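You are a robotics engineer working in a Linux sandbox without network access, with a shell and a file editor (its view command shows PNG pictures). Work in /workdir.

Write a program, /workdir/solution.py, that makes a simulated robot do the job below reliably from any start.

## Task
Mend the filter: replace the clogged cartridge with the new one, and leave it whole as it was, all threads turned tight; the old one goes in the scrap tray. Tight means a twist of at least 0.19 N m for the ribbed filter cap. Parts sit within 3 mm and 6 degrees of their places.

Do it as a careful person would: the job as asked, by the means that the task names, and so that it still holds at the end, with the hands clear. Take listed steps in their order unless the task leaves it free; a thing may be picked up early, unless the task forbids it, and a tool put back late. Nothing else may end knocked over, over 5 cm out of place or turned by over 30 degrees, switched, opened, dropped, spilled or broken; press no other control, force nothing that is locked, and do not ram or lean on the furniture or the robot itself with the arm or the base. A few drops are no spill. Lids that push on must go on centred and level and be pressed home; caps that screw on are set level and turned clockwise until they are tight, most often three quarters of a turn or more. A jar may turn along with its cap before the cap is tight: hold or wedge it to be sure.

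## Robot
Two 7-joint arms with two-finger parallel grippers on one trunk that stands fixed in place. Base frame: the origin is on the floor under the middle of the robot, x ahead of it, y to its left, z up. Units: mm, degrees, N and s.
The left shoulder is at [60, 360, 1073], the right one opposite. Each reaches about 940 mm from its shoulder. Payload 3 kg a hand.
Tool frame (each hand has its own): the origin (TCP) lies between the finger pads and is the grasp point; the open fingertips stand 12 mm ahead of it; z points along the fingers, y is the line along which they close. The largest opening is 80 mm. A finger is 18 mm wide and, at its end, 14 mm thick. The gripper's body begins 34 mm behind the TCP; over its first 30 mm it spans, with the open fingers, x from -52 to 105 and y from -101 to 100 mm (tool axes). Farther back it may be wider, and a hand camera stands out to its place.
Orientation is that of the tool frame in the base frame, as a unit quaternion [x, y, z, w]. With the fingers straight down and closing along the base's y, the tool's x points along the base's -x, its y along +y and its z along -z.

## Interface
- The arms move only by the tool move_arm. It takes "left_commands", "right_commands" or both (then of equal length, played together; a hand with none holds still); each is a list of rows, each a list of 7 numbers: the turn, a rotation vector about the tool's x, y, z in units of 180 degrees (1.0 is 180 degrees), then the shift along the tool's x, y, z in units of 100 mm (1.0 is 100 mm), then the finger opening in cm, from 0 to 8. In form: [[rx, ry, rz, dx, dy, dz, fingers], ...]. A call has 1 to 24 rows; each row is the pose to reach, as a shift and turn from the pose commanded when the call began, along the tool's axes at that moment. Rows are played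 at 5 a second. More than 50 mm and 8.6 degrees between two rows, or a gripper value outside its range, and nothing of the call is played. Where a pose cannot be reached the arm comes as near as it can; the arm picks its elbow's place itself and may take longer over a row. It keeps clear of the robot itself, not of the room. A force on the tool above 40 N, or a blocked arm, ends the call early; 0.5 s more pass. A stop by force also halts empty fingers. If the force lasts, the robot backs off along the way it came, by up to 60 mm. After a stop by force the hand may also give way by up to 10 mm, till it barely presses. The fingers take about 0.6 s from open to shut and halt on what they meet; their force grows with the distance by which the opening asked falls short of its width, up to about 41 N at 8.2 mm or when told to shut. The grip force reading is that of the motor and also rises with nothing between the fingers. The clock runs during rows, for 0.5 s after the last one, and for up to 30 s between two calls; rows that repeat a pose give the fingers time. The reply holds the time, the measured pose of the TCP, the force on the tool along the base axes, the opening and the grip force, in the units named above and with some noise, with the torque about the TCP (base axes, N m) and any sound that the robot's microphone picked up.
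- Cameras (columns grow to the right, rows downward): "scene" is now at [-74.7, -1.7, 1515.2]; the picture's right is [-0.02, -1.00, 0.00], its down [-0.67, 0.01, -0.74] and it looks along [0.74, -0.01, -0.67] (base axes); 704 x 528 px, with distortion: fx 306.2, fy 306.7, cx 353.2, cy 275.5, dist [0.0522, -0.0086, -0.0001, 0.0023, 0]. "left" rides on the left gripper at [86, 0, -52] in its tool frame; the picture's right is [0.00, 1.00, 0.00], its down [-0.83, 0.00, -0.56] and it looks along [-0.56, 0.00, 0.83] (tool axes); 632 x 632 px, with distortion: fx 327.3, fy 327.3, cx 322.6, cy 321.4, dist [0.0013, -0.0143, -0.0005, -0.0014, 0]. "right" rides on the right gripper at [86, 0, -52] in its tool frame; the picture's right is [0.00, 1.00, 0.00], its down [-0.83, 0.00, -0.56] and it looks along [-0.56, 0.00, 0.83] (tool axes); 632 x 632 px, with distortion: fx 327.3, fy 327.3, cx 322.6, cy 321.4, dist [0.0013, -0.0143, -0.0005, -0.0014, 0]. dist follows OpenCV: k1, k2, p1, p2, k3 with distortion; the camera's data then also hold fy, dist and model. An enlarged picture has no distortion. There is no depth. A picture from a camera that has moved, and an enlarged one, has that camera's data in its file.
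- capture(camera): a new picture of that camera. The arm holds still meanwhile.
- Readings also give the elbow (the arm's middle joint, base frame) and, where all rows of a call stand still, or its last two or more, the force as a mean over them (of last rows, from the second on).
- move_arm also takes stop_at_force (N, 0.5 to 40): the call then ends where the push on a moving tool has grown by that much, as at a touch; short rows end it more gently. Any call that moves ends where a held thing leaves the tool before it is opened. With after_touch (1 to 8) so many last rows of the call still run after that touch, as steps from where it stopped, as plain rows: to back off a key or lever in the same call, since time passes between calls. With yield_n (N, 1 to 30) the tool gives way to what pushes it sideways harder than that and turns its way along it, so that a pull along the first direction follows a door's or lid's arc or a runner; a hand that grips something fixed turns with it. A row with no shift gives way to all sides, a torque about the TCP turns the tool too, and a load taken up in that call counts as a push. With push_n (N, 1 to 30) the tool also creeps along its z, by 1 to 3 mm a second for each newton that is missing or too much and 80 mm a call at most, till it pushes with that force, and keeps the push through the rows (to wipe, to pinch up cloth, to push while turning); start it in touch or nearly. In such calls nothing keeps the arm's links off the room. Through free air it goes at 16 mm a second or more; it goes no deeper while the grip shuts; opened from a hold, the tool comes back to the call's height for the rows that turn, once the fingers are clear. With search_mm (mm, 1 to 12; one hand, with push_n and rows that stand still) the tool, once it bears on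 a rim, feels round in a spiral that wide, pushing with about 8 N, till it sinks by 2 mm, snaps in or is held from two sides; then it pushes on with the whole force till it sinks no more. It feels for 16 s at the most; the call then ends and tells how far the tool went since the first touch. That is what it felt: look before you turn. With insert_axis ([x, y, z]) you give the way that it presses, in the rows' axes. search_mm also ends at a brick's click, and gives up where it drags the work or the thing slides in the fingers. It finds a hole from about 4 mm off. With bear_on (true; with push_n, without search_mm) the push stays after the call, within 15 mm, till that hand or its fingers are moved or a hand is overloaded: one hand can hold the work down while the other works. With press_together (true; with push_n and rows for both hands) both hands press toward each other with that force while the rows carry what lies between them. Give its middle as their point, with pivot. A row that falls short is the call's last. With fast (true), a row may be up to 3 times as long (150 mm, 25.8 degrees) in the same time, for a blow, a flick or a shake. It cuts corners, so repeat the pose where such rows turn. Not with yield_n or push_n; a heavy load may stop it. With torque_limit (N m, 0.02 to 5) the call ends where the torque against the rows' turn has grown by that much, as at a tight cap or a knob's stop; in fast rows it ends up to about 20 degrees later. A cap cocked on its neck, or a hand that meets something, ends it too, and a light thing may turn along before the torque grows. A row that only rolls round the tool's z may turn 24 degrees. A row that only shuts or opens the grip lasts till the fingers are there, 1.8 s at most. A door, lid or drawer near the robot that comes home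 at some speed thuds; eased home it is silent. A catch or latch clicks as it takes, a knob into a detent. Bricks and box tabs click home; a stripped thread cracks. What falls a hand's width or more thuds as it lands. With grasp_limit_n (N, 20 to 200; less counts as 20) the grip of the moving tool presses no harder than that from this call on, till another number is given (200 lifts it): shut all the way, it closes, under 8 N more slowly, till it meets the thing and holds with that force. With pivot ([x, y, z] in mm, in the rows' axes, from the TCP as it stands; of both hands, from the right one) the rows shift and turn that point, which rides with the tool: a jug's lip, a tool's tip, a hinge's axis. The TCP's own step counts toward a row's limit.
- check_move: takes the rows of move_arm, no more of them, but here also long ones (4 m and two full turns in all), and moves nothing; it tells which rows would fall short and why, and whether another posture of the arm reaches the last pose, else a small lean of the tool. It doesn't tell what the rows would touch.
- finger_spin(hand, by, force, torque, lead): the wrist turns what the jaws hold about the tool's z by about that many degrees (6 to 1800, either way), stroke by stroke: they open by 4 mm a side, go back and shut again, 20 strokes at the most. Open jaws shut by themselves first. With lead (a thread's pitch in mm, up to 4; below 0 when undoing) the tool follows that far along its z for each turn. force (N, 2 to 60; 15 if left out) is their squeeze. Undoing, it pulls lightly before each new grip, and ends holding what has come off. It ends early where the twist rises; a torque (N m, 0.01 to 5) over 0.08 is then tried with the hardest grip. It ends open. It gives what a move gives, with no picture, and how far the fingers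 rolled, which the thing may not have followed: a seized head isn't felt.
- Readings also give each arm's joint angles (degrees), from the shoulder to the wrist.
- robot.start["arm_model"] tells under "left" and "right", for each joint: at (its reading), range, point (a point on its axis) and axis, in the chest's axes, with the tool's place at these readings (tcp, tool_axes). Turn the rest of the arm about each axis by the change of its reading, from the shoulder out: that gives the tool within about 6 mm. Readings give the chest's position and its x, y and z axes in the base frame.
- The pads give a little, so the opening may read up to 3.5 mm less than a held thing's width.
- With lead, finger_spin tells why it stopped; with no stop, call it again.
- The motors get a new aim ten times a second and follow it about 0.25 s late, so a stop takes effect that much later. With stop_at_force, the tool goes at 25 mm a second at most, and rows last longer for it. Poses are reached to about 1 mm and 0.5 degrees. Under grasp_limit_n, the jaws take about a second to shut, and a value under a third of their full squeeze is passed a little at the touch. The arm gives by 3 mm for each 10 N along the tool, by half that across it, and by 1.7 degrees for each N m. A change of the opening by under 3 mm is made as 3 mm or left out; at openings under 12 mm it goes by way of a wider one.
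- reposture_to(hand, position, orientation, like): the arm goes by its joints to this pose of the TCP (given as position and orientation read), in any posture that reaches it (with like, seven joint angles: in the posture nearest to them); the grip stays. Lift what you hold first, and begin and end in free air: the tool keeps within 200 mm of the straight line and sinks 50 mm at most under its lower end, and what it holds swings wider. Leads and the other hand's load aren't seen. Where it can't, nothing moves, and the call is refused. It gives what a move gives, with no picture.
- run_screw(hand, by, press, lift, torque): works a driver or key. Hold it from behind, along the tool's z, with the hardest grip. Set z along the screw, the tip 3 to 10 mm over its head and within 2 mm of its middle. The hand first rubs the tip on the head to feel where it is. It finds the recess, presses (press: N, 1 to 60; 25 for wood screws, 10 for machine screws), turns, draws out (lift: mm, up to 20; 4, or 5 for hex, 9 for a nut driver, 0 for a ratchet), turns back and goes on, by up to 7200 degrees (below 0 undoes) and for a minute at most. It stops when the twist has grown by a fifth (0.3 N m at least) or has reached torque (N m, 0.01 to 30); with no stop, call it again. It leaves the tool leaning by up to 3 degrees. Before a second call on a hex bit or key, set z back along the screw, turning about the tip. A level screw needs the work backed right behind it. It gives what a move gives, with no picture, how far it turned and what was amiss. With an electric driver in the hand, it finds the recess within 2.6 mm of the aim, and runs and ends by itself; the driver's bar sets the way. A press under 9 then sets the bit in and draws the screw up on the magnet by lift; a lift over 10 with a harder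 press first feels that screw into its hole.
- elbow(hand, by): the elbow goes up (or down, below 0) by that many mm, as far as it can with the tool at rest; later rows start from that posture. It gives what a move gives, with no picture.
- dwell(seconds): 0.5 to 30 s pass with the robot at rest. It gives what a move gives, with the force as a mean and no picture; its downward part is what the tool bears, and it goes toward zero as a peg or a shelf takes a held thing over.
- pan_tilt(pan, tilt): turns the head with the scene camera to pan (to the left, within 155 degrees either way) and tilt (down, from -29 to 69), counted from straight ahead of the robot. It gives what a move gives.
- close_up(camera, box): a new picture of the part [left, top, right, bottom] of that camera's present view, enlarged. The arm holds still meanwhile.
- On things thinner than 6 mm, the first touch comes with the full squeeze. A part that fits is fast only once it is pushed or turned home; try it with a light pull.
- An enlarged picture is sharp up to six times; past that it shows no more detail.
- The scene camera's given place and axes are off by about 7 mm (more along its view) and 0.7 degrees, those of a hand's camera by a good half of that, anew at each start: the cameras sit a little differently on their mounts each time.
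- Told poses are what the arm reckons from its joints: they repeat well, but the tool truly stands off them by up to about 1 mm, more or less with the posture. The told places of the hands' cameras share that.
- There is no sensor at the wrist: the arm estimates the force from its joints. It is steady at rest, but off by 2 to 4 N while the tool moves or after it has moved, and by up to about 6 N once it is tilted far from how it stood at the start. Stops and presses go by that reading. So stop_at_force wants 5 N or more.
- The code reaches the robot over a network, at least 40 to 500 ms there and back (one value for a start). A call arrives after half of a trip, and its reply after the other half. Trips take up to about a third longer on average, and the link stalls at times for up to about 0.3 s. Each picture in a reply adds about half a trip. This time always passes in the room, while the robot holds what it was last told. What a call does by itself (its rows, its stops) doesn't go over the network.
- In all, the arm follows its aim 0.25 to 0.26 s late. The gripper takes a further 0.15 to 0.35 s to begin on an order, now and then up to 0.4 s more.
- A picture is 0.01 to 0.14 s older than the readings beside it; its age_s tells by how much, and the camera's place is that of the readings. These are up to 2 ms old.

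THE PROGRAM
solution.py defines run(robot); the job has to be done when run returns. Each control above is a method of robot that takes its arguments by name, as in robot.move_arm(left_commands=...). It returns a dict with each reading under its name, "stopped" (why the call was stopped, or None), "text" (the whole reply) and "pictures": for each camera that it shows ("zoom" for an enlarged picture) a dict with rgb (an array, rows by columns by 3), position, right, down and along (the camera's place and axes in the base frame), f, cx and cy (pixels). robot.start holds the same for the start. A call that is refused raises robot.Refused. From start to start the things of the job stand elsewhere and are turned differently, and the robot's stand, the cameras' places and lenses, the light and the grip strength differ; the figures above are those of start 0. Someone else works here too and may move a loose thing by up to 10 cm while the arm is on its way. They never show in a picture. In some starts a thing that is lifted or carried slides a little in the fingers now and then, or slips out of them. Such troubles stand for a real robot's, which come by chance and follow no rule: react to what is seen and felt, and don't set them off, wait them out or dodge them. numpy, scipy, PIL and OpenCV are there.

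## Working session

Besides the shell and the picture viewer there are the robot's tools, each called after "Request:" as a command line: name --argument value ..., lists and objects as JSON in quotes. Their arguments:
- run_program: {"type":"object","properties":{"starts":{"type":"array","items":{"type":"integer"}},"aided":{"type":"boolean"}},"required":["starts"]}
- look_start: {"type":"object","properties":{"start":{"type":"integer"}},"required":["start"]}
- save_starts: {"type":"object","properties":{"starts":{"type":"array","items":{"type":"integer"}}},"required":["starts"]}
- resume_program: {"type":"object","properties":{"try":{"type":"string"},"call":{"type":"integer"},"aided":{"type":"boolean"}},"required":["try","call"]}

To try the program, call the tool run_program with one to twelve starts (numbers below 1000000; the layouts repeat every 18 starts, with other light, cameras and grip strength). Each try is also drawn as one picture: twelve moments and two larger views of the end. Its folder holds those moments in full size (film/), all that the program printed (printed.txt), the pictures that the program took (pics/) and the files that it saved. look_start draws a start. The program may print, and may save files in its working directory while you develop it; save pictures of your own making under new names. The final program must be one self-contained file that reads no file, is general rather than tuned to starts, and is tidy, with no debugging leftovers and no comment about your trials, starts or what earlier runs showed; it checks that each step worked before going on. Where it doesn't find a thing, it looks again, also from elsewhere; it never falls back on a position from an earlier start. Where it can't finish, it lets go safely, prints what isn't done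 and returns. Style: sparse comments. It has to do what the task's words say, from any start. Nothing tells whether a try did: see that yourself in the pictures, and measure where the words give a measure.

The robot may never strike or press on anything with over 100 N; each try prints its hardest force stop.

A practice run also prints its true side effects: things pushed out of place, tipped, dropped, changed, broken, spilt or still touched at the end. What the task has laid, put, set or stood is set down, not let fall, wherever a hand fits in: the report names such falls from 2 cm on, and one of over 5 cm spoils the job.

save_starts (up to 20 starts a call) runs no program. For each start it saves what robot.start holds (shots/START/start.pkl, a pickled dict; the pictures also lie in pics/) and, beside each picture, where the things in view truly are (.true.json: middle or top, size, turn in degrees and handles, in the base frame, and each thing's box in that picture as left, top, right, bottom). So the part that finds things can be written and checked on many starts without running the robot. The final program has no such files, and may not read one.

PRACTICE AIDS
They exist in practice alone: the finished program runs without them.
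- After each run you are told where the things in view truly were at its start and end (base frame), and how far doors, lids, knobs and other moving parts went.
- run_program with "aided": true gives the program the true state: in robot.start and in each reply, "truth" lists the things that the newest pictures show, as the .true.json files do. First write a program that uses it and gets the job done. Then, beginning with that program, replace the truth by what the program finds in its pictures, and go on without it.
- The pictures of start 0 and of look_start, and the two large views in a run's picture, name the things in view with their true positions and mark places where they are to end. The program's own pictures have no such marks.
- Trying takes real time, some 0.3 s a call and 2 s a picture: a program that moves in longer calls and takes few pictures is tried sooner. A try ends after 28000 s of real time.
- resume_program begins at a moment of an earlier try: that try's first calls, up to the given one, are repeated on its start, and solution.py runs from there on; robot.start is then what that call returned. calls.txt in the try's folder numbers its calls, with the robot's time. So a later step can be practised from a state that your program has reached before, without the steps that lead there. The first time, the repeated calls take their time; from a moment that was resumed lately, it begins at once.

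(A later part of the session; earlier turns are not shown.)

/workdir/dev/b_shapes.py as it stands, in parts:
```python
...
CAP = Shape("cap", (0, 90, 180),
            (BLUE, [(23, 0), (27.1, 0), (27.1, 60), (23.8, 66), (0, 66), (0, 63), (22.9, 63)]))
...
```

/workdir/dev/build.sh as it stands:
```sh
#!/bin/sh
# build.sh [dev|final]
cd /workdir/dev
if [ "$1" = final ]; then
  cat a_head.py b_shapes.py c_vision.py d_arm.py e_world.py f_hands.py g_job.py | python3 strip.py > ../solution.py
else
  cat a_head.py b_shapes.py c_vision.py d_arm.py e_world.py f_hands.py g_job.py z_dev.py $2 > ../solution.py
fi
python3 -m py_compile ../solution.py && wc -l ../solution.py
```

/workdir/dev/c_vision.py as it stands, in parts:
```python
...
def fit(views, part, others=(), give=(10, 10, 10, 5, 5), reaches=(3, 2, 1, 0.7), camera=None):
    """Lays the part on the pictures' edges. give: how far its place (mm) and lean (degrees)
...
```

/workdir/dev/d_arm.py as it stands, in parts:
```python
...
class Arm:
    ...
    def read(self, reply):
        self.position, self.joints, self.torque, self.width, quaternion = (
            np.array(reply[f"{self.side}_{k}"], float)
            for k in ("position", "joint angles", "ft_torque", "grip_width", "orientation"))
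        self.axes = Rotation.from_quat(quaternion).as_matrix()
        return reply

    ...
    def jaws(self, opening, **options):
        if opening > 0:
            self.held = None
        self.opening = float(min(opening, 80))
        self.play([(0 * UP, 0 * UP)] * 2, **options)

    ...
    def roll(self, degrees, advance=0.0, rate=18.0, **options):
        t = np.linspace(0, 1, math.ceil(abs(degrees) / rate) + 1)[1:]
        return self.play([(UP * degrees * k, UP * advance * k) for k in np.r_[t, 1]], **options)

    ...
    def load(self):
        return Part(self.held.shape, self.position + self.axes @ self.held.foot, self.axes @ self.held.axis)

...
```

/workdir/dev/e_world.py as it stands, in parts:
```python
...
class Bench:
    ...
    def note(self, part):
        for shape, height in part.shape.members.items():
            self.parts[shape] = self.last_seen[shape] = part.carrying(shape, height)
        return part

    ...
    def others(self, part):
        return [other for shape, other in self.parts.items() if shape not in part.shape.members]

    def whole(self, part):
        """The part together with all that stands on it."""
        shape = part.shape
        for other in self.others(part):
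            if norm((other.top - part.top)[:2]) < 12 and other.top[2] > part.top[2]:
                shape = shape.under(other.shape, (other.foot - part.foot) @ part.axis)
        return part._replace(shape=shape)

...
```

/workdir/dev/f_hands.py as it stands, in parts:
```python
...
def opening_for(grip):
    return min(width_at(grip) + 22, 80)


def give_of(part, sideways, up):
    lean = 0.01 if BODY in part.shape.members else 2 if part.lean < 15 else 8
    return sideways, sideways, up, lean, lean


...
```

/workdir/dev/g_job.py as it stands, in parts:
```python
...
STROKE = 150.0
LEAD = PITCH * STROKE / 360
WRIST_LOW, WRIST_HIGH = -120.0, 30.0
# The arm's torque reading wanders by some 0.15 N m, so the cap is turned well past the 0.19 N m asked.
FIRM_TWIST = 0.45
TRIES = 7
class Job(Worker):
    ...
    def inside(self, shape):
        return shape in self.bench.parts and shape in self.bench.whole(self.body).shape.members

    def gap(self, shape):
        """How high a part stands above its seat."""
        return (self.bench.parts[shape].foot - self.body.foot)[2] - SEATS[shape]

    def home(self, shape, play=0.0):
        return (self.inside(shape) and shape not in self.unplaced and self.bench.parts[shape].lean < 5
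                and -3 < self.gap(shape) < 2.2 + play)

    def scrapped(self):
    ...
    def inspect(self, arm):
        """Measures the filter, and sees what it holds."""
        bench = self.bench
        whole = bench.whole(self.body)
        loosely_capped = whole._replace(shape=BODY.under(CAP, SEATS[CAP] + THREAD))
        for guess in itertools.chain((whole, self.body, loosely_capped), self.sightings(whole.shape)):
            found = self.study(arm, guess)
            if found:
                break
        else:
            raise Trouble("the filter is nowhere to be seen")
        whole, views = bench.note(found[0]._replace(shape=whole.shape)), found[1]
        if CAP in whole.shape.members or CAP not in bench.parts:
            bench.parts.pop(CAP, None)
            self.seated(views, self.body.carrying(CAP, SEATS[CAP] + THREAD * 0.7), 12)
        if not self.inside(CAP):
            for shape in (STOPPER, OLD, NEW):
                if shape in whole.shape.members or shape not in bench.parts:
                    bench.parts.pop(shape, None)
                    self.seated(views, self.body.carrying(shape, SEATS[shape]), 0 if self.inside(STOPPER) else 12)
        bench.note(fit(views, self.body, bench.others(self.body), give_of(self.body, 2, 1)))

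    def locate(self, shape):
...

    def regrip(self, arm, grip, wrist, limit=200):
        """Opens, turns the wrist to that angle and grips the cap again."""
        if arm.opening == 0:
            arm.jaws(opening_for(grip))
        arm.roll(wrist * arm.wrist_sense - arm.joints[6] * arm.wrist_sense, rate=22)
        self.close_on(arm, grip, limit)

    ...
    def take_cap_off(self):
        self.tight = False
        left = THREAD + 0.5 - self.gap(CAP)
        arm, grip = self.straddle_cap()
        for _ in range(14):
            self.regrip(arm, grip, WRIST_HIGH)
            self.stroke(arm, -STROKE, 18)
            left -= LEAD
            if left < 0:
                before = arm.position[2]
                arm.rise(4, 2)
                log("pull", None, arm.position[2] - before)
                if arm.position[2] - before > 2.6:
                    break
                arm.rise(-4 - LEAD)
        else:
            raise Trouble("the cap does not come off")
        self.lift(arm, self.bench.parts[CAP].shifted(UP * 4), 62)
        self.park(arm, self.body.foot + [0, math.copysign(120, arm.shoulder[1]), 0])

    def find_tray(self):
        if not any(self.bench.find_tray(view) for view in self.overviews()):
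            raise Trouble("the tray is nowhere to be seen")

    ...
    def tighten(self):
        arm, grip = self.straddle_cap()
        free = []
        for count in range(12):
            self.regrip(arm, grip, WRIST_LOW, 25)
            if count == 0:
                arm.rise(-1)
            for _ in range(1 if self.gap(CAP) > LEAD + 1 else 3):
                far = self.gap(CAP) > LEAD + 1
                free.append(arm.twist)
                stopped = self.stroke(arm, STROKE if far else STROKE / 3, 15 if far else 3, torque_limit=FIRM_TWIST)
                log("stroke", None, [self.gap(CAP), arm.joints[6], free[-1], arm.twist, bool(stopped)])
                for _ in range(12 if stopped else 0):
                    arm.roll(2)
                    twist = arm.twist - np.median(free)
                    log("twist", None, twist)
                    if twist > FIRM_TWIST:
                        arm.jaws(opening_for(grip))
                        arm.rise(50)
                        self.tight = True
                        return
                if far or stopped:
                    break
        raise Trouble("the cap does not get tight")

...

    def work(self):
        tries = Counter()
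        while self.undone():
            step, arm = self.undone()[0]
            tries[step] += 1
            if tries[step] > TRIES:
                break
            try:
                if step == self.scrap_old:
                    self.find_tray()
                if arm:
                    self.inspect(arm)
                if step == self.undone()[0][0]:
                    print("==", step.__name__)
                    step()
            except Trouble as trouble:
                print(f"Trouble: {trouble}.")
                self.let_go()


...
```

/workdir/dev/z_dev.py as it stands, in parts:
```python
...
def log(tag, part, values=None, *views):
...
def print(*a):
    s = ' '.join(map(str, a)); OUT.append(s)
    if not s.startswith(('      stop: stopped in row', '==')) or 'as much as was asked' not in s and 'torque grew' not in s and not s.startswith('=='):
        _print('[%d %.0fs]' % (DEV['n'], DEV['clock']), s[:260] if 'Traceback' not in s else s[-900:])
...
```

```bash
cd /workdir && cat runs/015_start0/log.txt | cut -c1-170
```

```text
== survey
  5   12s first   filter+ [ 743. -119.  801.] 0* err [ 1.9  4.5 -0.7] 0* [0.63]
 14   35s study   filter+ [ 741. -124.  804.] 0* err [-0.   0.1  2. ] 0* [0.71 0.68 0.7  0.7  0.64]
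 19   50s first   filter+ [ 736. -126.  804.] 0* err [-5.  -2.   1.5] 0* [0.69]
 28   73s study   filter+ [ 741. -124.  802.] 0* err [-0.5  0.   0.4] 0* [0.67 0.7  0.65 0.6  0.65]
 31   82s cameras [ 3.83  0.09  2.12 -0.26  0.13  0.18 -1.66 -1.26  3.58 -0.21 -0.08  0.23  0.31 -0.21 -0.04]
 31   82s new     new car [ 677. -342.  793.] 0* err [ 2.8  1.9 -0.7] 0* 0.77
 33   89s first   filter+++ [ 741. -123.  804.] 0* err [-0.5  0.5  1.9] 0* [0.75]
 35   95s study   filter+++ [ 741. -124.  804.] 0* err [-0.4  0.1  2.5] 0* [0.72 0.7 ]
 35   95s seated  cap [ 741. -124.  884.] 0* err [-0.3  0.2  2. ] 0* [ 0.77  0.77 -0.11  0.14 -6.24]
== take_cap_off
 37   98s there   cap [ 741. -124.  884.] 0* err [-0.5 -0.1  1.8] 0* [ 0.79 -0.18 -0.31 -0.15]
 40  106s closed  53.5
 44  115s closed  53.5
 48  124s closed  53.2
 52  134s closed  53.2
 56  143s closed  53.0
 60  153s closed  53.0
 64  162s closed  52.8
 68  172s closed  52.8
 72  181s closed  52.5
 74  186s pull    4.8
 80  197s held    cap [ 790. -300.  898.] 1* err [ 0.1 -0.1  1.1] 1* [0.71 0.32 0.83 1.11]
 80  197s slid    cap [ 790. -300.  898.] 1* err [ 0.1 -0.1  1.1] 1* [0.71 0.34 0.83 1.13]
 80  197s bare    [63. 63.]
 82  200s held    cap [ 790. -300.  798.] 0* err [-0.2  0.8  1.5] 0* [ 0.71 -0.17 -0.03 -0.26]
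 82  200s slid    cap [ 790. -300.  798.] 0* err [-0.3  0.8  1.5] 0* [ 0.71 -0.19 -0.03 -0.27]
      stop: stopped in row 8 (right hand): the force on the tool changed by as much as was asked; the commanded pose now lies on the row's line, as far along as the tool 
 85  207s lowered cap [ 790. -300.  774.] 0* err [0.3 0.3 1.4] 0* [0.24 0.33 1.6 ]
 94  231s first   filter++ [ 741. -124.  803.] 0* err [-0.4  1.   0.9] 0* [0.65]
 96  236s study   filter++ [ 741. -124.  802.] 0* err [-0.4  0.8  0.2] 0* [0.57 0.57]
 96  236s seated  stopper [ 741. -124.  896.] 1* err [-0.2  0.1 -0.4] 0* [ 0.74  0.72  0.08  0.47 -0.62]
 96  236s seated  old car [ 740. -124.  837.] 1* err [-0.7  0.2 -0.3] 0* [ 0.31  0.45 -0.75  1.15  0.01]
== scrap_old
 98  240s there   old car+ [ 740. -124.  837.] 1* err [-0.7  0.2 -0.4] 0* [ 0.7  -0.3  -0.33 -0.15]
100  246s closed  32.8
106  259s held    old car+ [674. 262. 922.] 1* err [ 0.4  0.4 -0.5] 1* [ 0.76  2.28 -0.31 -0.07]
106  259s slid    old car+ [675. 262. 922.] 1* err [ 0.8  0.2 -0.6] 1* [ 0.76  2.54 -0.35 -0.16]
106  259s bare    [63. 63.]
108  262s held    old car+ [674. 262. 823.] 0* err [ 0.6  0.4 -0.1] 0* [0.76 0.01 0.02 0.01]
108  262s slid    old car+ [674. 262. 823.] 0* err [ 0.6  0.4 -0.1] 0* [0.76 0.02 0.03 0.  ]
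      stop: stopped in row 10 (left hand): the force on the tool changed by as much as was asked; the commanded pose now lies on the row's line, as far along as the tool 
111  269s lowered old car+ [673. 263. 798.] 0* err [ 1.2 -0.3 -0.2] 0* [ 0.72  0.24 -0.11]
114  273s there   old car+ [673. 263. 798.] 0* err [ 0.   0.6 -0.4] 0* [ 0.72 -0.28 -0.18 -0.21]
118  285s first   filter [ 741. -123.  803.] 0* err [-0.1  1.8  0.9] 0* [0.71]
120  290s study   filter [ 741. -124.  804.] 0* err [0.1 1.3 1.6] 0* [0.67 0.64]
== insert_new
122  295s first   new car [ 673. -343.  795.] 0* err [-0.7  1.   0.6] 0* [0.8]
124  301s study   new car [ 673. -344.  795.] 0* err [-0.8  0.3  1.3] 0* [0.8  0.81]
126  303s there   new car [ 674. -344.  795.] 0* err [-0.2 -0.1  1.2] 0* [ 0.8   0.81 -0.47 -0.08]
128  310s closed  32.8
134  321s held    new car [ 742. -123.  932.] 0* err [-0.4  0.8  0.9] 0* [ 0.72  0.99  0.86 -0.14]
134  321s slid    new car [ 742. -123.  932.] 0* err [-0.2  0.9  0.8] 0* [ 0.72  1.09  0.89 -0.27]
134  321s there   filter [ 741. -124.  804.] 0* err [0.3 1.2 1.5] 0* [ 0.64  0.37 -0.07 -0.09]
      stop: stopped in row 9 (right hand): the force on the tool changed by as much as was asked; the commanded pose now lies on the row's line, as far along as the tool 
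137  332s lowered new car [ 741. -124.  838.] 0* err [0.1 0.4 0.9] 1* [-0.18 -0.17 -0.17]
143  349s first   filter+ [ 740. -124.  802.] 0* err [-0.7  1.  -0. ] 0* [0.66]
145  354s study   filter+ [ 740. -124.  802.] 0* err [-0.7  0.8 -0.1] 0* [0.65 0.6 ]
145  354s seated  new car [ 740. -124.  836.] 0* err [-1.1  0.  -0.8] 0* [ 0.66  0.74 -0.58  0.44 -0.24]
== insert_stopper
147  360s first   old car+ [672. 262. 797.] 0* err [-0.8  0.3 -0.9] 0* [0.7]
149  365s study   old car+ [672. 263. 798.] 0* err [-0.7  1.  -0.1] 0* [0.69 0.64]
149  365s seated  stopper [672. 263. 857.] 1* err [-0.7  0.2 -0.3] 0* [ 0.75  0.73 -0.06  0.2  -0.73]
151  369s there   stopper [673. 263. 857.] 1* err [-0.4  0.2 -0.5] 0* [ 0.72  0.24 -0.05 -0.11]
153  375s closed  14.2
159  387s held    stopper [ 740. -125.  913.] 1* err [-0.7  0.5 -0.5] 1* [ 0.78 -0.16 -0.2   0.07]
159  387s slid    stopper [ 740. -125.  913.] 1* err [-0.8  0.5 -0.5] 1* [ 0.79 -0.29 -0.21  0.07]
159  387s there   new car [ 740. -124.  836.] 0* err [-0.7 -0.2 -0.8] 0* [ 0.69  0.4  -0.23  0.01]
      stop: stopped in row 9 (left hand): the force on the tool changed by as much as was asked; the commanded pose now lies on the row's line, as far along as the tool g
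162  394s lowered stopper [ 741. -125.  896.] 0* err [-0.9  0.5 -1.3] 0* [ 0.99 -0.28  0.12]
168  411s first   filter++ [ 741. -123.  803.] 0* err [-0.2  2.1  0.5] 0* [0.68]
170  416s study   filter++ [ 741. -124.  805.] 0* err [-0.1  1.   2.5] 0* [0.6  0.62]
170  416s seated  stopper [ 741. -124.  898.] 1* err [0.2 0.9 1.7] 0* [ 0.76  0.78  0.2  -0.2  -0.75]
170  416s seated  new car [ 740. -125.  839.] 2* err [-0.6  0.3  2. ] 0* [ 0.44  0.49 -1.52 -2.07  0.03]
== put_cap_on
172  421s first   cap [ 790. -300.  775.] 0* err [0.2 0.2 2. ] 0* [0.79]
174  427s study   cap [ 790. -300.  775.] 0* err [0.3 0.2 2.2] 0* [0.78 0.78]
176  429s there   cap [ 790. -300.  775.] 0* err [-0.   0.   1.9] 0* [ 0.78 -0.37 -0.11 -0.32]
178  436s closed  54.2
184  447s held    cap [ 741. -123.  956.] 0* err [-0.1  0.1  0.9] 0* [ 0.72 -0.52  0.96 -0.77]
184  447s slid    cap [ 741. -123.  956.] 0* err [-0.1  0.1  0.9] 0* [ 0.72 -0.51  0.98 -0.78]
184  447s there   filter++ [ 741. -124.  805.] 0* err [-0.   1.3  2.6] 0* [ 0.62  0.22  0.18 -0.1 ]
      stop: stopped in row 7 (right hand): the force on the tool changed by as much as was asked; the commanded pose now lies on the row's line, as far along as the tool 
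187  456s lowered cap [ 741. -124.  892.] 0* err [-0.2  0.8  1.3] 0* [-0.2  -0.49 -0.8 ]
191  465s first   filter+++ [ 741. -124.  805.] 0* err [-0.1  1.   3. ] 0* [0.76]
193  470s study   filter+++ [ 741. -124.  805.] 0* err [-0.   0.9  3.3] 0* [0.72 0.71]
193  470s seated  cap [ 741. -124.  893.] 0* err [-0.   0.9  2. ] 0* [ 0.76  0.76 -0.09  0.15  1.91]
== tighten
195  473s there   cap [ 741. -124.  893.] 0* err [-0.1  0.7  1.6] 0* [ 0.77 -0.   -0.19 -0.32]
198  482s closed  54.5
200  488s stroke  [ 5.61 28.   -0.04  0.18  0.  ]
203  495s closed  54.2
204  498s stroke  [ 4.36 30.1   0.14  0.16  0.  ]
207  505s closed  54.2
208  508s stroke  [ 3.11 29.9   0.17  0.13  0.  ]
211  514s closed  54.2
212  518s stroke  [ 1.86 29.9   0.08  0.16  0.  ]
215  525s closed  54.2
216  529s stroke  [  1.45 -62.6    0.24   0.12   0.  ]
217  534s stroke  [  1.03 -16.3    0.12   0.17   0.  ]
218  538s stroke  [ 0.61 29.7   0.17  0.25  0.  ]
221  545s closed  54.2
222  550s stroke  [  0.2  -62.5    0.14   0.15   0.  ]
223  554s stroke  [  0.   -16.1    0.15   0.21   0.  ]
224  559s stroke  [ 0.   30.1   0.21  0.18  0.  ]
227  565s closed  54.2
228  570s stroke  [  0.   -62.8    0.08   0.2    0.  ]
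229  575s stroke  [  0.  -16.4   0.2   0.2   0. ]
230  579s stroke  [ 0.   30.    0.2   0.24  0.  ]
233  586s closed  54.2
      stop: stopped in row 13 (right hand): the torque grew by the amount asked; the commanded pose is now the measured one
234  591s stroke  [  0.   -78.9    0.12  -0.08   1.  ]
235  592s twist   0.36
236  594s twist   0.34
237  595s twist   0.25
238  597s twist   0.3
239  598s twist   0.36
240  600s twist   0.53
244  606s first   filter+++ [ 741. -125.  805.] 0* err [0.1 0.3 2.7] 0* [0.75]
246  612s study   filter+++ [ 741. -125.  805.] 0* err [0.1 0.3 2.6] 0* [0.72 0.71]
246  612s seated  cap [ 741. -125.  884.] 0* err [0.  0.4 2. ] 0* [ 0.77  0.77 -0.06  0.17 -6.31]
248  617s first   filter+++ [ 741. -125.  806.] 0* err [-0.2  0.2  3.5] 0* [0.76]
250  622s study   filter+++ [ 741. -125.  805.] 0* err [-0.2  0.3  3.5] 0* [0.73 0.7 ]
250  622s seated  cap [ 741. -125.  884.] 0* err [-0.2  0.4  1.9] 0* [ 0.77  0.77 -0.09  0.16 -7.33]
== take_cap_off
252  625s there   cap [ 741. -125.  884.] 0* err [-0.5  0.2  1.7] 0* [ 0.79 -0.35 -0.23 -0.25]
255  633s closed  54.5
259  643s closed  53.5
263  652s closed  53.5
267  662s closed  53.5
271  672s closed  53.5
275  681s closed  53.5
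279  691s closed  53.5
283  700s closed  53.2
287  710s closed  53.0
289  715s pull    4.1
296  730s held    cap [ 730. -270.  897.] 0* err [-0.4 -0.1  1. ] 0* [ 0.72 -0.1  -0.12 -0.63]
296  730s slid    cap [ 730. -270.  897.] 0* err [-0.3 -0.   0.9] 0* [ 0.72 -0.08 -0.11 -0.7 ]
296  730s bare    [63. 63.]
298  733s held    cap [ 729. -269.  797.] 0* err [-0.6  0.5  1.5] 0* [ 0.71 -0.41  0.15 -0.19]
298  733s slid    cap [ 729. -269.  797.] 0* err [-0.6  0.5  1.5] 0* [ 0.71 -0.42  0.14 -0.19]
      stop: stopped in row 7 (right hand): the force on the tool changed by as much as was asked; the commanded pose now lies on the row's line, as far along as the tool 
301  740s lowered cap [ 731. -270.  775.] 0* err [-0.5  0.2  1.6] 0* [0.51 0.31 1.77]
308  758s first   filter++ [ 740. -124.  805.] 0* err [-0.5  0.8  3.3] 0* [0.67]
310  763s study   filter++ [ 740. -125.  805.] 0* err [-0.6  0.5  3.1] 0* [0.6  0.56]
310  763s seated  stopper [ 741. -125.  896.] 1* err [-0.4  0.3 -0.3] 0* [ 0.76  0.75  0.13  0.12 -3.42]
310  763s seated  new car [ 740. -125.  840.] 1* err [-0.8  0.1  2.6] 0* [ 0.47  0.41 -0.26 -1.1   0.01]
315  779s first   filter++ [ 741. -124.  804.] 0* err [-0.   0.9  1.8] 0* [0.62]
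317  784s study   filter++ [ 741. -125.  805.] 0* err [0.1 0.5 2.6] 0* [0.6  0.61]
317  784s seated  stopper [ 741. -124.  898.] 1* err [0.3 0.6 1.7] 0* [ 0.76  0.8   0.11 -0.01 -0.89]
317  784s seated  new car [ 741. -125.  839.] 1* err [-0.2  0.1  2.1] 0* [ 0.42  0.53 -0.89 -1.58  0.02]
319  790s first   filter++ [ 741. -124.  804.] 0* err [-0.   0.7  2.3] 0* [0.68]
321  795s study   filter++ [ 741. -125.  805.] 0* err [0.1 0.4 2.6] 0* [0.67 0.64]
321  795s seated  stopper [ 741. -124.  897.] 1* err [0.3 0.6 1.4] 0* [ 0.76  0.77  0.3   0.02 -1.09]
321  795s seated  new car [ 741. -125.  839.] 1* err [-0.1 -0.   2.1] 0* [ 0.44  0.54 -0.51 -1.76  0.02]
== put_cap_on
323  801s first   cap [ 731. -269.  775.] 0* err [-0.4  0.6  2.1] 0* [0.79]
325  806s study   cap [ 731. -269.  775.] 0* err [-0.4  0.6  2.2] 0* [0.78 0.76]
327  808s there   cap [ 730. -270.  775.] 0* err [-0.6  0.2  1.9] 0* [ 0.77 -0.12 -0.46 -0.31]
329  815s closed  53.5
335  826s held    cap [ 741. -124.  956.] 0* err [-0.2  0.6  1.1] 0* [ 0.73 -0.12  0.35 -0.5 ]
335  826s slid    cap [ 741. -124.  956.] 0* err [-0.2  0.6  1.1] 0* [ 0.73 -0.12  0.35 -0.51]
335  826s there   filter++ [ 741. -125.  804.] 0* err [0.3 0.2 2.5] 0* [ 0.6   0.62 -0.28 -0.04]
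      stop: stopped in row 7 (right hand): the force on the tool changed by as much as was asked; the commanded pose now lies on the row's line, as far along as the tool 
338  835s lowered cap [ 741. -125.  894.] 0* err [0.1 1.2 2.7] 0* [ 0.05 -0.23  0.71]
342  843s first   filter+++ [ 741. -125.  804.] 0* err [0.  1.1 1.5] 0* [0.76]
344  848s study   filter+++ [ 741. -125.  803.] 0* err [-0.1  1.3  1.4] 0* [0.73 0.72]
344  848s seated  cap [ 741. -125.  893.] 0* err [-0.1  1.2  1.6] 0* [ 0.77  0.76 -0.21 -0.03  3.45]
== tighten
346  851s there   cap [ 741. -125.  893.] 0* err [-0.1  0.8  1.6] 0* [ 0.77  0.18 -0.46  0.02]
349  860s closed  53.0
351  865s stroke  [ 7.01 28.3   0.2   0.17  0.  ]
354  872s closed  53.2
355  875s stroke  [ 5.76 29.7   0.23  0.14  0.  ]
358  882s closed  53.0
359  885s stroke  [ 4.51 30.    0.12  0.26  0.  ]
362  892s closed  52.8
363  896s stroke  [ 3.26 29.9   0.13  0.15  0.  ]
366  902s closed  52.8
367  906s stroke  [ 2.01 30.3   0.24  0.31  0.  ]
370  912s closed  52.5
371  917s stroke  [  1.59 -62.5    0.09   0.19   0.  ]
372  922s stroke  [  1.17 -16.5    0.19   0.25   0.  ]
373  926s stroke  [ 0.76 29.6   0.25  0.34  0.  ]
376  934s closed  52.5
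377  939s stroke  [  0.34 -62.3    0.12   0.29   0.  ]
378  944s stroke  [  0.   -16.2    0.29   0.07   0.  ]
379  948s stroke  [ 0.   29.9   0.07  0.38  0.  ]
382  955s closed  52.5
      stop: stopped in row 11 (right hand): the torque grew by the amount asked; the commanded pose is now the measured one
383  959s stroke  [  0.   -83.3    0.19  -0.09   1.  ]
384  961s twist   0.28
385  962s twist   0.92
389  968s first   filter+++ [ 741. -125.  804.] 0* err [-0.5  0.2  2.4] 0* [0.76]
391  974s study   filter+++ [ 741. -125.  805.] 0* err [-0.4 -0.   2.6] 0* [0.71 0.71]
391  974s seated  cap [ 741. -125.  884.] 0* err [-0.4 -0.   2.1] 0* [ 0.76  0.77 -0.04  0.06 -6.3 ]
393  980s first   filter+++ [ 741. -125.  806.] 0* err [-0.4  0.1  3.6] 0* [0.75]
395  985s study   filter+++ [ 741. -125.  806.] 0* err [-0.4  0.1  3.7] 0* [0.72 0.72]
395  985s seated  cap [ 741. -125.  884.] 0* err [-0.3  0.1  2. ] 0* [ 0.77  0.77 -0.04  0.08 -7.45]
== take_cap_off
397  988s there   cap [ 740. -125.  884.] 0* err [-0.7  0.   1.7] 0* [ 0.79 -0.47 -0.14 -0.28]
400  996s closed  52.5
404 1006s closed  54.0
408 1015s closed  54.0
412 1025s closed  54.0
416 1034s closed  54.0
420 1043s closed  54.0
424 1053s closed  53.8
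428 1062s closed  53.8
432 1072s closed  53.5
434 1076s pull    3.7
440 1090s held    cap [ 730. -269.  896.] 1* err [0.2 0.7 0.8] 1* [ 0.7   0.17 -0.07 -1.37]
440 1090s slid    cap [ 730. -269.  896.] 1* err [0.3 0.8 0.7] 1* [ 0.7   0.2  -0.04 -1.45]
440 1090s bare    [63. 63.]
442 1093s held    cap [ 730. -270.  798.] 0* err [-0.5  0.2  1. ] 0* [0.71 0.1  0.38 0.23]
442 1093s slid    cap [ 730. -270.  798.] 0* err [-0.5  0.2  1. ] 0* [0.71 0.11 0.39 0.23]
      stop: stopped in row 7 (right hand): the force on the tool changed by as much as was asked; the commanded pose now lies on the row's line, as far along as the tool 
445 1100s lowered cap [ 730. -270.  775.] 0* err [0.3 0.4 1.5] 0* [0.36 0.47 1.71]
452 1118s first   filter++ [ 740. -124.  805.] 0* err [-0.7  1.7  3.4] 0* [0.67]
454 1124s study   filter++ [ 740. -124.  806.] 0* err [-0.7  1.5  3.5] 0* [0.59 0.52]
454 1124s seated  stopper [ 741. -124.  896.] 1* err [-0.5  0.7 -0.2] 0* [ 0.75  0.74  0.18  0.41 -3.7 ]
454 1124s seated  new car [ 740. -125.  840.] 2* err [-0.8 -0.1  3. ] 0* [ 0.48  0.41 -0.18 -2.13  0.02]
458 1138s first   filter++ [ 741. -124.  804.] 0* err [-0.3  1.9  1.6] 0* [0.64]
460 1143s study   filter++ [ 741. -124.  805.] 0* err [-0.2  1.6  2.5] 0* [0.61 0.59]
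460 1143s seated  stopper [ 741. -124.  898.] 1* err [0.1 1.  1.6] 0* [ 0.78  0.78  0.24  0.29 -0.91]
460 1143s seated  new car [ 740. -125.  839.] 2* err [-0.6 -0.   2. ] 0* [ 0.44  0.51 -1.16 -2.43  0.04]
462 1149s first   filter++ [ 741. -124.  805.] 0* err [-0.3  1.6  2.5] 0* [0.68]
464 1154s study   filter++ [ 741. -124.  805.] 0* err [-0.2  1.6  2.6] 0* [0.66 0.62]
464 1154s seated  stopper [ 741. -124.  897.] 1* err [0.1 1.2 1.3] 0* [ 0.77  0.79  0.25  0.51 -1.2 ]
464 1154s seated  new car [ 740. -125.  839.] 2* err [-0.7 -0.   2.1] 0* [ 0.43  0.55 -1.26 -2.25  0.03]
== put_cap_on
466 1159s first   cap [ 730. -269.  775.] 0* err [-0.2  0.7  2.1] 0* [0.79]
468 1164s study   cap [ 730. -270.  775.] 0* err [-0.2  0.4  2.5] 0* [0.78 0.76]
470 1167s there   cap [ 730. -270.  775.] 0* err [0.1 0.5 2.1] 0* [ 0.78  0.38 -0.04 -0.37]
472 1174s closed  54.5
478 1185s held    cap [ 741. -125.  956.] 0* err [0.  0.2 0.6] 0* [ 0.75  0.51  0.23 -1.3 ]
478 1185s slid    cap [ 741. -125.  956.] 0* err [0.1 0.3 0.5] 0* [ 0.75  0.56  0.26 -1.33]
478 1185s there   filter++ [ 741. -125.  804.] 0* err [-0.1  1.1  2.2] 0* [ 0.61  0.38 -0.35 -0.11]
      stop: stopped in row 7 (right hand): the force on the tool changed by as much as was asked; the commanded pose now lies on the row's line, as far along as the tool 
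481 1194s lowered cap [ 741. -125.  892.] 0* err [-0.1  0.2  1.1] 0* [ 0.31 -0.17 -0.72]
485 1202s first   filter+++ [ 741. -125.  805.] 0* err [-0.5  0.3  3.1] 0* [0.76]
487 1208s study   filter+++ [ 741. -125.  805.] 0* err [-0.4  0.3  3.1] 0* [0.73 0.72]
487 1208s seated  cap [ 741. -125.  893.] 0* err [-0.4  0.3  1.8] 0* [ 0.76  0.76 -0.07  0.05  1.97]
== tighten
489 1210s there   cap [ 740. -125.  893.] 0* err [-0.5  0.3  1.5] 0* [ 0.77 -0.06 -0.06 -0.3 ]
492 1220s closed  54.5
494 1225s stroke  [ 6.17 28.    0.21  0.27  0.  ]
497 1232s closed  54.5
498 1235s stroke  [ 4.92 29.8   0.18  0.06  0.  ]
501 1241s closed  54.5
502 1244s stroke  [ 3.67 30.4   0.24  0.17  0.  ]
505 1251s closed  54.5
506 1254s stroke  [ 2.42 30.4   0.19  0.22  0.  ]
509 1261s closed  54.5
510 1265s stroke  [ 1.17 30.1   0.1   0.16  0.  ]
513 1272s closed  54.5
514 1276s stroke  [  0.75 -62.     0.19   0.26   0.  ]
515 1281s stroke  [  0.33 -15.9    0.26   0.13   0.  ]
516 1285s stroke  [ 0.   30.5   0.13  0.25  0.  ]
519 1292s closed  54.5
520 1296s stroke  [  0.   -62.2    0.13   0.09   0.  ]
521 1301s stroke  [  0.   -16.1    0.09   0.1    0.  ]
522 1305s stroke  [ 0.   30.    0.1   0.18  0.  ]
525 1312s closed  54.5
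      stop: stopped in row 11 (right hand): the torque grew by the amount asked; the commanded pose is now the measured one
526 1317s stroke  [  0.   -80.6    0.13   0.05   1.  ]
527 1318s twist   0.9
531 1324s first   filter+++ [ 740. -125.  805.] 0* err [-0.6  0.2  2.5] 0* [0.76]
533 1330s study   filter+++ [ 740. -125.  805.] 0* err [-0.6  0.2  2.6] 0* [0.72 0.71]
533 1330s seated  cap [ 740. -125.  884.] 0* err [-0.6  0.3  2. ] 0* [ 0.78  0.77 -0.15  0.22 -6.35]
== check
537 1341s first   old car [672. 263. 797.] 0* err [-0.9 -0.4 -1.3] 0* [0.8]
539 1346s study   old car [672. 263. 797.] 0* err [-0.8 -0.1 -0.9] 0* [0.79 0.74]
undone: []
cpu 27.182365081 clock 1353.2
```

View /workdir/runs/015_start0/film.png

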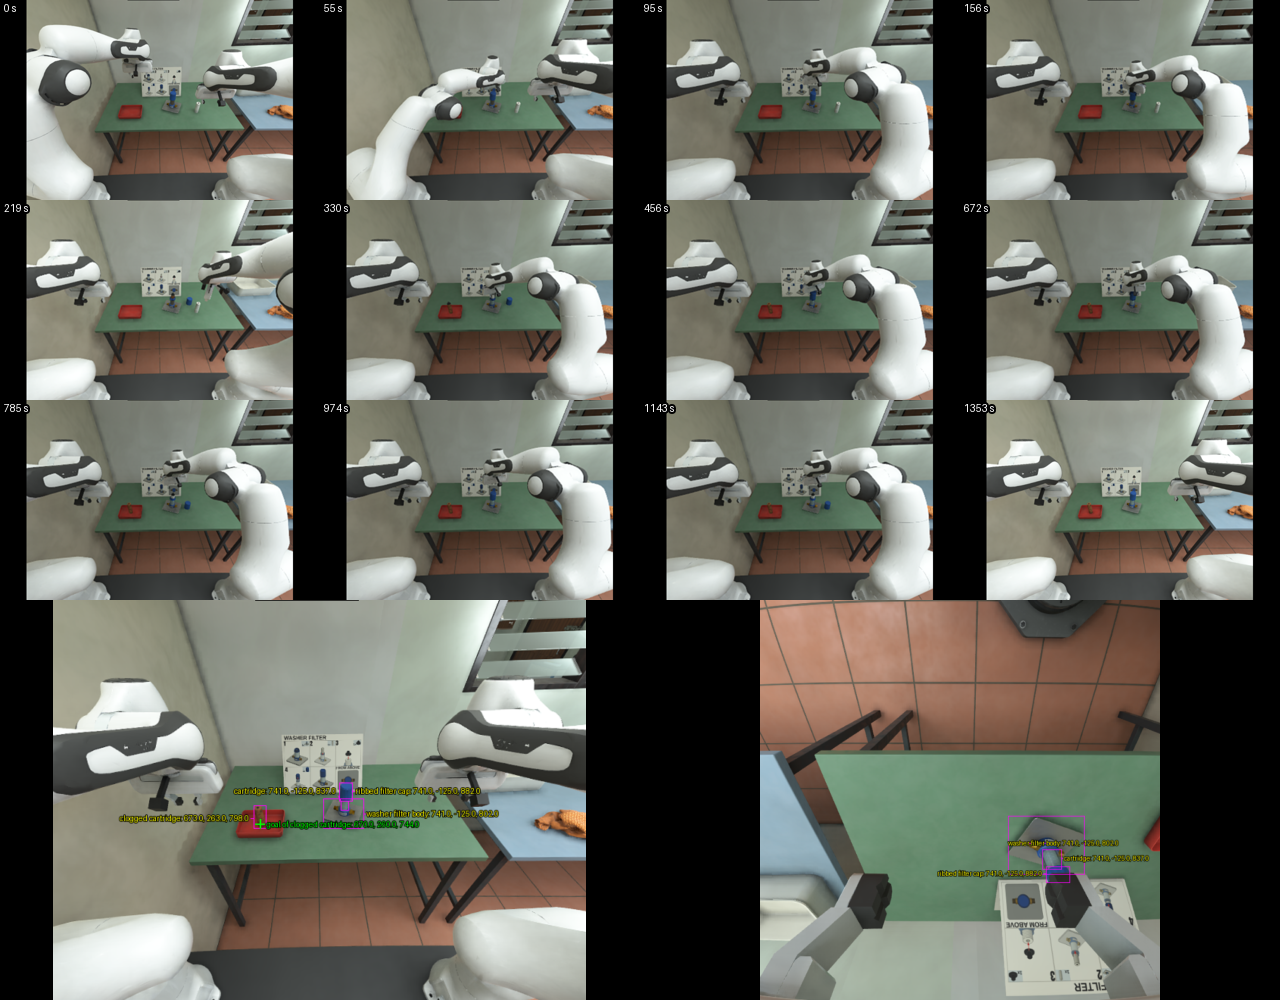

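```bash
cd /workdir && cat runs/015_start9/log.txt | cut -c1-150 | grep -v "closed\|stroke\|slid" ; python3 - <<'E'
import pickle
s=pickle.load(open('/workdir/shots/0/start.pkl','rb'))
for k in ('left','right'):
    print(s['arm_model'][k]['range'], s['arm_model'][k]['at'])
E
```

```text
== survey
  5   12s first   filter+ [ 804. -114.  803.] 0* err [-2.9 -5.6  0.7] 0* [0.61]
 14   33s study   filter+ [ 807. -109.  803.] 0* err [ 0.  -0.5  0.9] 0* [0.69 0.69 0.74 0.73 0.7 ]
 18   47s first   filter+ [ 806. -110.  801.] 0* err [-1.2 -1.6 -0.9] 0* [0.71]
 27   68s study   filter+ [ 808. -108.  803.] 0* err [ 0.6 -0.3  1.3] 0* [0.63 0.73 0.62 0.65 0.57]
 31   78s cameras [ 1.8   0.79 -1.35 -0.58  0.05 -0.16  5.79  1.6   7.19 -0.01 -0.6   0.15  0.91  0.25 -0.18]
 31   78s new     new car [ 665. -139.  794.] 0* err [ 0.7 -0.7  0.2] 0* 0.75
 33   85s first   filter+++ [ 807. -109.  803.] 0* err [ 0.2 -0.8  1.3] 0* [0.74]
 35   90s study   filter+++ [ 807. -108.  803.] 0* err [ 0.1 -0.4  1. ] 0* [0.72 0.71]
 35   90s seated  cap [ 807. -108.  882.] 0* err [ 0.1 -0.4  0.5] 0* [ 0.77  0.77  0.02 -0.04 -6.31]
== take_cap_off
 37   93s there   cap [ 807. -109.  882.] 0* err [-0.1 -0.8  0.5] 0* [ 0.78 -0.26 -0.41  0.01]
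 70  167s pull    4.5
 77  183s held    cap [ 820. -300.  899.] 0* err [-0.4  0.1  0.4] 0* [0.64 0.02 0.12 0.5 ]
 77  183s bare    [62. 63.]
 79  186s held    cap [ 820. -300.  799.] 0* err [-0.1  0.2 -0.5] 0* [ 0.63  0.07 -0.35  0.14]
      stop: stopped in row 10 (right hand): the force on the tool changed by as much as was asked; the commanded pose now lies on the row's line, as f
 82  192s lowered cap [ 821. -300.  773.] 0* err [-0.3  0.3  0.4] 0* [ 0.66  0.25 -0.3 ]
 90  211s first   filter++ [ 808. -109.  802.] 0* err [ 0.7 -0.   0. ] 0* [0.6]
 92  216s study   filter++ [ 808. -108.  803.] 0* err [0.8 0.6 0.9] 0* [0.59 0.56]
 92  216s seated  stopper [ 808. -108.  897.] 1* err [ 0.7 -0.1  0.6] 0* [ 0.73  0.73 -0.23  0.51 -0.23]
 92  216s seated  old car [ 807. -108.  837.] 1* err [0.5 0.5 0.4] 0* [ 0.39  0.46 -0.97  2.14  0.02]
== scrap_old
 94  219s there   old car+ [ 807. -107.  837.] 1* err [0.3 0.9 0.3] 0* [ 0.72 -0.23  0.06 -0.12]
102  237s held    old car+ [772. 370. 925.] 2* err [0.9 0.9 0.6] 1* [ 0.77  3.51 -1.15  0.05]
102  237s bare    [47. 47.]
104  240s held    old car+ [770. 369. 824.] 0* err [ 1.4  0.4 -0.1] 1* [0.77 0.06 0.03 0.  ]
      stop: stopped in row 10 (left hand): the force on the tool changed by as much as was asked; the commanded pose now lies on the row's line, as fa
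107  246s lowered old car+ [770. 370. 798.] 0* err [1.4 0.2 0.4] 0* [ 0.64 -0.04 -0.37]
110  250s there   old car+ [770. 370. 798.] 0* err [ 1.8 -0.   0.3] 0* [ 0.74 -0.63 -0.09 -0.12]
114  262s first   filter [ 807. -108.  802.] 0* err [-0.2  1.  -0.4] 0* [0.7]
116  267s study   filter [ 807. -109.  802.] 0* err [0.1 0.3 0.4] 0* [0.65 0.64]
== insert_new
118  272s first   new car [ 664. -138.  794.] 0* err [0.2 0.3 0.1] 0* [0.8]
120  277s study   new car [ 664. -138.  794.] 0* err [0.2 0.1 0.2] 0* [0.8 0.8]
122  279s there   new car [ 664. -138.  794.] 0* err [0.3 0.  0.1] 0* [ 0.79  0.24 -0.07 -0.03]
130  295s held    new car [ 808. -109.  931.] 0* err [ 0.6  0.2 -0.1] 0* [ 0.76  0.84 -0.11 -0.32]
130  295s there   filter [ 807. -108.  802.] 0* err [0.2 0.5 0.4] 0* [ 0.63 -0.13  0.32 -0.08]
      stop: stopped in row 9 (right hand): the force on the tool changed by as much as was asked; the commanded pose now lies on the row's line, as fa
133  305s lowered new car [ 807. -109.  837.] 0* err [ 0.4  0.5 -0.2] 1* [ 0.27 -0.09 -0.11]
139  322s first   filter+ [ 807. -109.  803.] 0* err [0.4 0.2 0.6] 0* [0.66]
141  326s study   filter+ [ 807. -108.  803.] 0* err [0.5 0.5 1.2] 0* [0.65 0.6 ]
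141  326s seated  new car [ 807. -109.  837.] 0* err [0.2 0.3 0.3] 0* [ 0.71  0.74 -0.38 -0.2  -0.36]
== insert_stopper
143  332s first   old car+ [769. 369. 798.] 0* err [ 0.7 -0.5 -0.3] 0* [0.68]
145  337s study   old car+ [769. 370. 799.] 0* err [ 0.7 -0.1  0.9] 0* [0.67 0.64]
145  337s seated  stopper [769. 370. 858.] 1* err [0.6 0.3 0.9] 0* [ 0.71  0.75 -0.16  0.09 -0.43]
147  341s there   stopper [768. 371. 858.] 1* err [0.4 0.5 0.7] 0* [ 0.73 -0.28  0.26 -0.18]
155  358s held    stopper [ 808. -108.  913.] 1* err [0.6 0.1 0.6] 1* [ 0.79  0.38  0.7  -0.14]
155  358s there   new car [ 808. -109.  837.] 0* err [ 0.9 -0.   0.3] 0* [ 0.62  0.76 -0.33  0.01]
      stop: stopped in row 10 (left hand): the force on the tool changed by as much as was asked; the commanded pose now lies on the row's line, as fa
158  365s lowered stopper [ 808. -109.  896.] 0* err [ 1.   0.2 -0.6] 0* [ 0.62 -0.05 -0.37]
165  383s first   filter++ [ 807. -108.  802.] 0* err [0.1 0.6 0.4] 0* [0.66]
167  388s study   filter++ [ 807. -109.  803.] 0* err [0.1 0.3 1. ] 0* [0.65 0.64]
167  388s seated  stopper [ 807. -109.  896.] 1* err [0.2 0.3 0. ] 0* [ 0.75  0.78 -0.05 -0.11 -0.9 ]
167  388s seated  new car [ 806. -110.  837.] 2* err [-0.8 -1.   0.5] 0* [ 0.51  0.5  -2.17 -3.01  0.04]
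== put_cap_on
169  392s first   cap [ 820. -299.  774.] 0* err [-0.1  0.6  1. ] 0* [0.79]
171  397s study   cap [ 820. -300.  774.] 0* err [-0.3  0.3  1. ] 0* [0.78 0.77]
173  400s there   cap [ 819. -300.  774.] 0* err [-0.6  0.3  0.6] 0* [ 0.79 -0.35  0.06 -0.44]
181  416s held    cap [ 807. -108.  954.] 0* err [-0.1 -0.4 -0.6] 0* [ 0.53 -0.55 -0.07 -1.05]
181  416s there   filter++ [ 807. -108.  803.] 0* err [0.3 0.5 0.6] 0* [ 0.58  0.08  0.38 -0.08]
      stop: stopped in row 7 (right hand): the force on the tool changed by as much as was asked; the commanded pose now lies on the row's line, as fa
184  425s lowered cap [ 807. -109.  891.] 0* err [-0.2  0.1  0.2] 0* [-0.37 -0.3   0.07]
188  433s first   filter+++ [ 807. -109.  803.] 0* err [-0.   0.4  0.8] 0* [0.75]
190  438s study   filter+++ [ 807. -109.  803.] 0* err [0.  0.2 1.1] 0* [0.73 0.71]
190  438s seated  cap [ 807. -109.  892.] 0* err [0.  0.2 0.6] 0* [ 0.77  0.75 -0.04 -0.05  2.74]
== tighten
192  440s there   cap [ 807. -109.  891.] 0* err [-0.4  0.1  0.4] 0* [ 0.77 -0.36 -0.16 -0.16]
      stop: stopped in row 11 (right hand): the torque grew by the amount asked; the commanded pose is now the measured one
230  543s twist   1.17
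234  548s first   filter+++ [ 807. -109.  803.] 0* err [0.2 0.3 1.3] 0* [0.74]
236  553s study   filter+++ [ 807. -109.  803.] 0* err [0.2 0.3 1. ] 0* [0.72 0.72]
236  553s seated  cap [ 807. -109.  882.] 0* err [0.1 0.3 0.4] 0* [ 0.77  0.77 -0.09 -0.16 -6.35]
== check
240  564s first   old car [769. 369. 798.] 0* err [ 0.8 -0.6 -0.1] 0* [0.8]
242  569s study   old car [769. 370. 799.] 0* err [0.8 0.1 0.5] 0* [0.76 0.74]
undone: []
cpu 16.210206189 clock 574.3
[[-164.0, 164.0], [-99.0, 99.0], [-164.0, 164.0], [6.0, 174.0], [-164.0, 164.0], [-33.0, 179.0], [-209.0, 119.0]] [13.6, 16.85, 6.68, 89.92, -2.02, 73.34, 20.57]
[[-164.0, 164.0], [-99.0, 99.0], [-164.0, 164.0], [6.0, 174.0], [-164.0, 164.0], [-33.0, 179.0], [-209.0, 119.0]] [3.47, -30.31, 4.57, 148.5, 2.69, 61.79, 6.17]
```

```bash
cd /workdir/dev && python3 - <<'E'
import re
s=open('g_job.py').read()
s=s.replace("WRIST_LOW, WRIST_HIGH = -120.0, 30.0\n","")
s=s.replace('''    def home(self, shape, play=0.0):
        return (self.inside(shape) and shape not in self.unplaced and self.bench.parts[shape].lean < 5
                and -3 < self.gap(shape) < 2.2 + play)
''','''    def home(self, shape, play=0.0):
        return (self.inside(shape) and shape not in self.unplaced and self.bench.parts[shape].lean < 5
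                and self.gap(shape) < 3.5 + play)
''')
s=s.replace('''        whole, views = bench.note(found[0]._replace(shape=whole.shape)), found[1]
        if CAP in''','''        whole, views = bench.note(found[0]._replace(shape=whole.shape)), found[1]
        if CAP in''')
s=s.replace('''        bench.note(fit(views, self.body, bench.others(self.body), give_of(self.body, 2, 1)))
''','')
s=s.replace('''    def regrip(self, arm, grip, wrist, limit=200):
        """Opens, turns the wrist to that angle and grips the cap again."""
        if arm.opening == 0:
            arm.jaws(opening_for(grip))
        arm.roll(wrist * arm.wrist_sense - arm.joints[6] * arm.wrist_sense, rate=22)
''','''    def regrip(self, arm, grip, stroke, limit=200):
        """Opens, turns the wrist back for that stroke and grips the cap again."""
        if arm.opening == 0:
            arm.jaws(opening_for(grip))
        arm.roll((arm.model["range"][6].mean() - arm.joints[6]) * arm.wrist_sense - stroke / 2, rate=22)
''')
s=s.replace("self.regrip(arm, grip, WRIST_HIGH)","self.regrip(arm, grip, -STROKE)").replace("self.regrip(arm, grip, WRIST_LOW, 25)","self.regrip(arm, grip, STROKE, 25)")
i=s.index("    def work(self):")
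s=s[:i]+'''    def advance(self):
        step, arm = self.undone()[0]
        if step == self.scrap_old:
            self.find_tray()
        if arm:
            self.inspect(arm)
        if step == self.undone()[0][0]:
            log(step.__name__.upper(), None)
            step()

    def attempt(self, action, *arguments):
        try:
            action(*arguments)
            return True
        except (Trouble, self.robot.Refused) as trouble:
            print(f"Trouble: {trouble}.")
            return False

    def work(self):
        tries = Counter()
        while self.undone() and tries[self.undone()[0]] < TRIES:
            tries[self.undone()[0]] += 1
            if not self.attempt(self.advance):
                any(self.attempt(self.let_go) for _ in range(3))
        for arm in self.arms:
            self.attempt(self.rest, arm)


def run(robot):
    job = Job(robot)
    job.work()
    undone = [step.__name__.replace("_", " ") for step, _ in job.undone()]
    print(f"Not done: {', '.join(undone)}." if undone else "The filter is mended.")
'''
open('g_job.py','w').write(s)
E
./build.sh dev
```

```text
1369 ../solution.py
```

```bash
cd /workdir/dev && sed -i 's/left = THREAD + 0.5 - self.gap(CAP)/left = THREAD + 0.5 - max(self.gap(CAP), 0)/' g_job.py && ./build.sh dev
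```

```text
1369 ../solution.py
```

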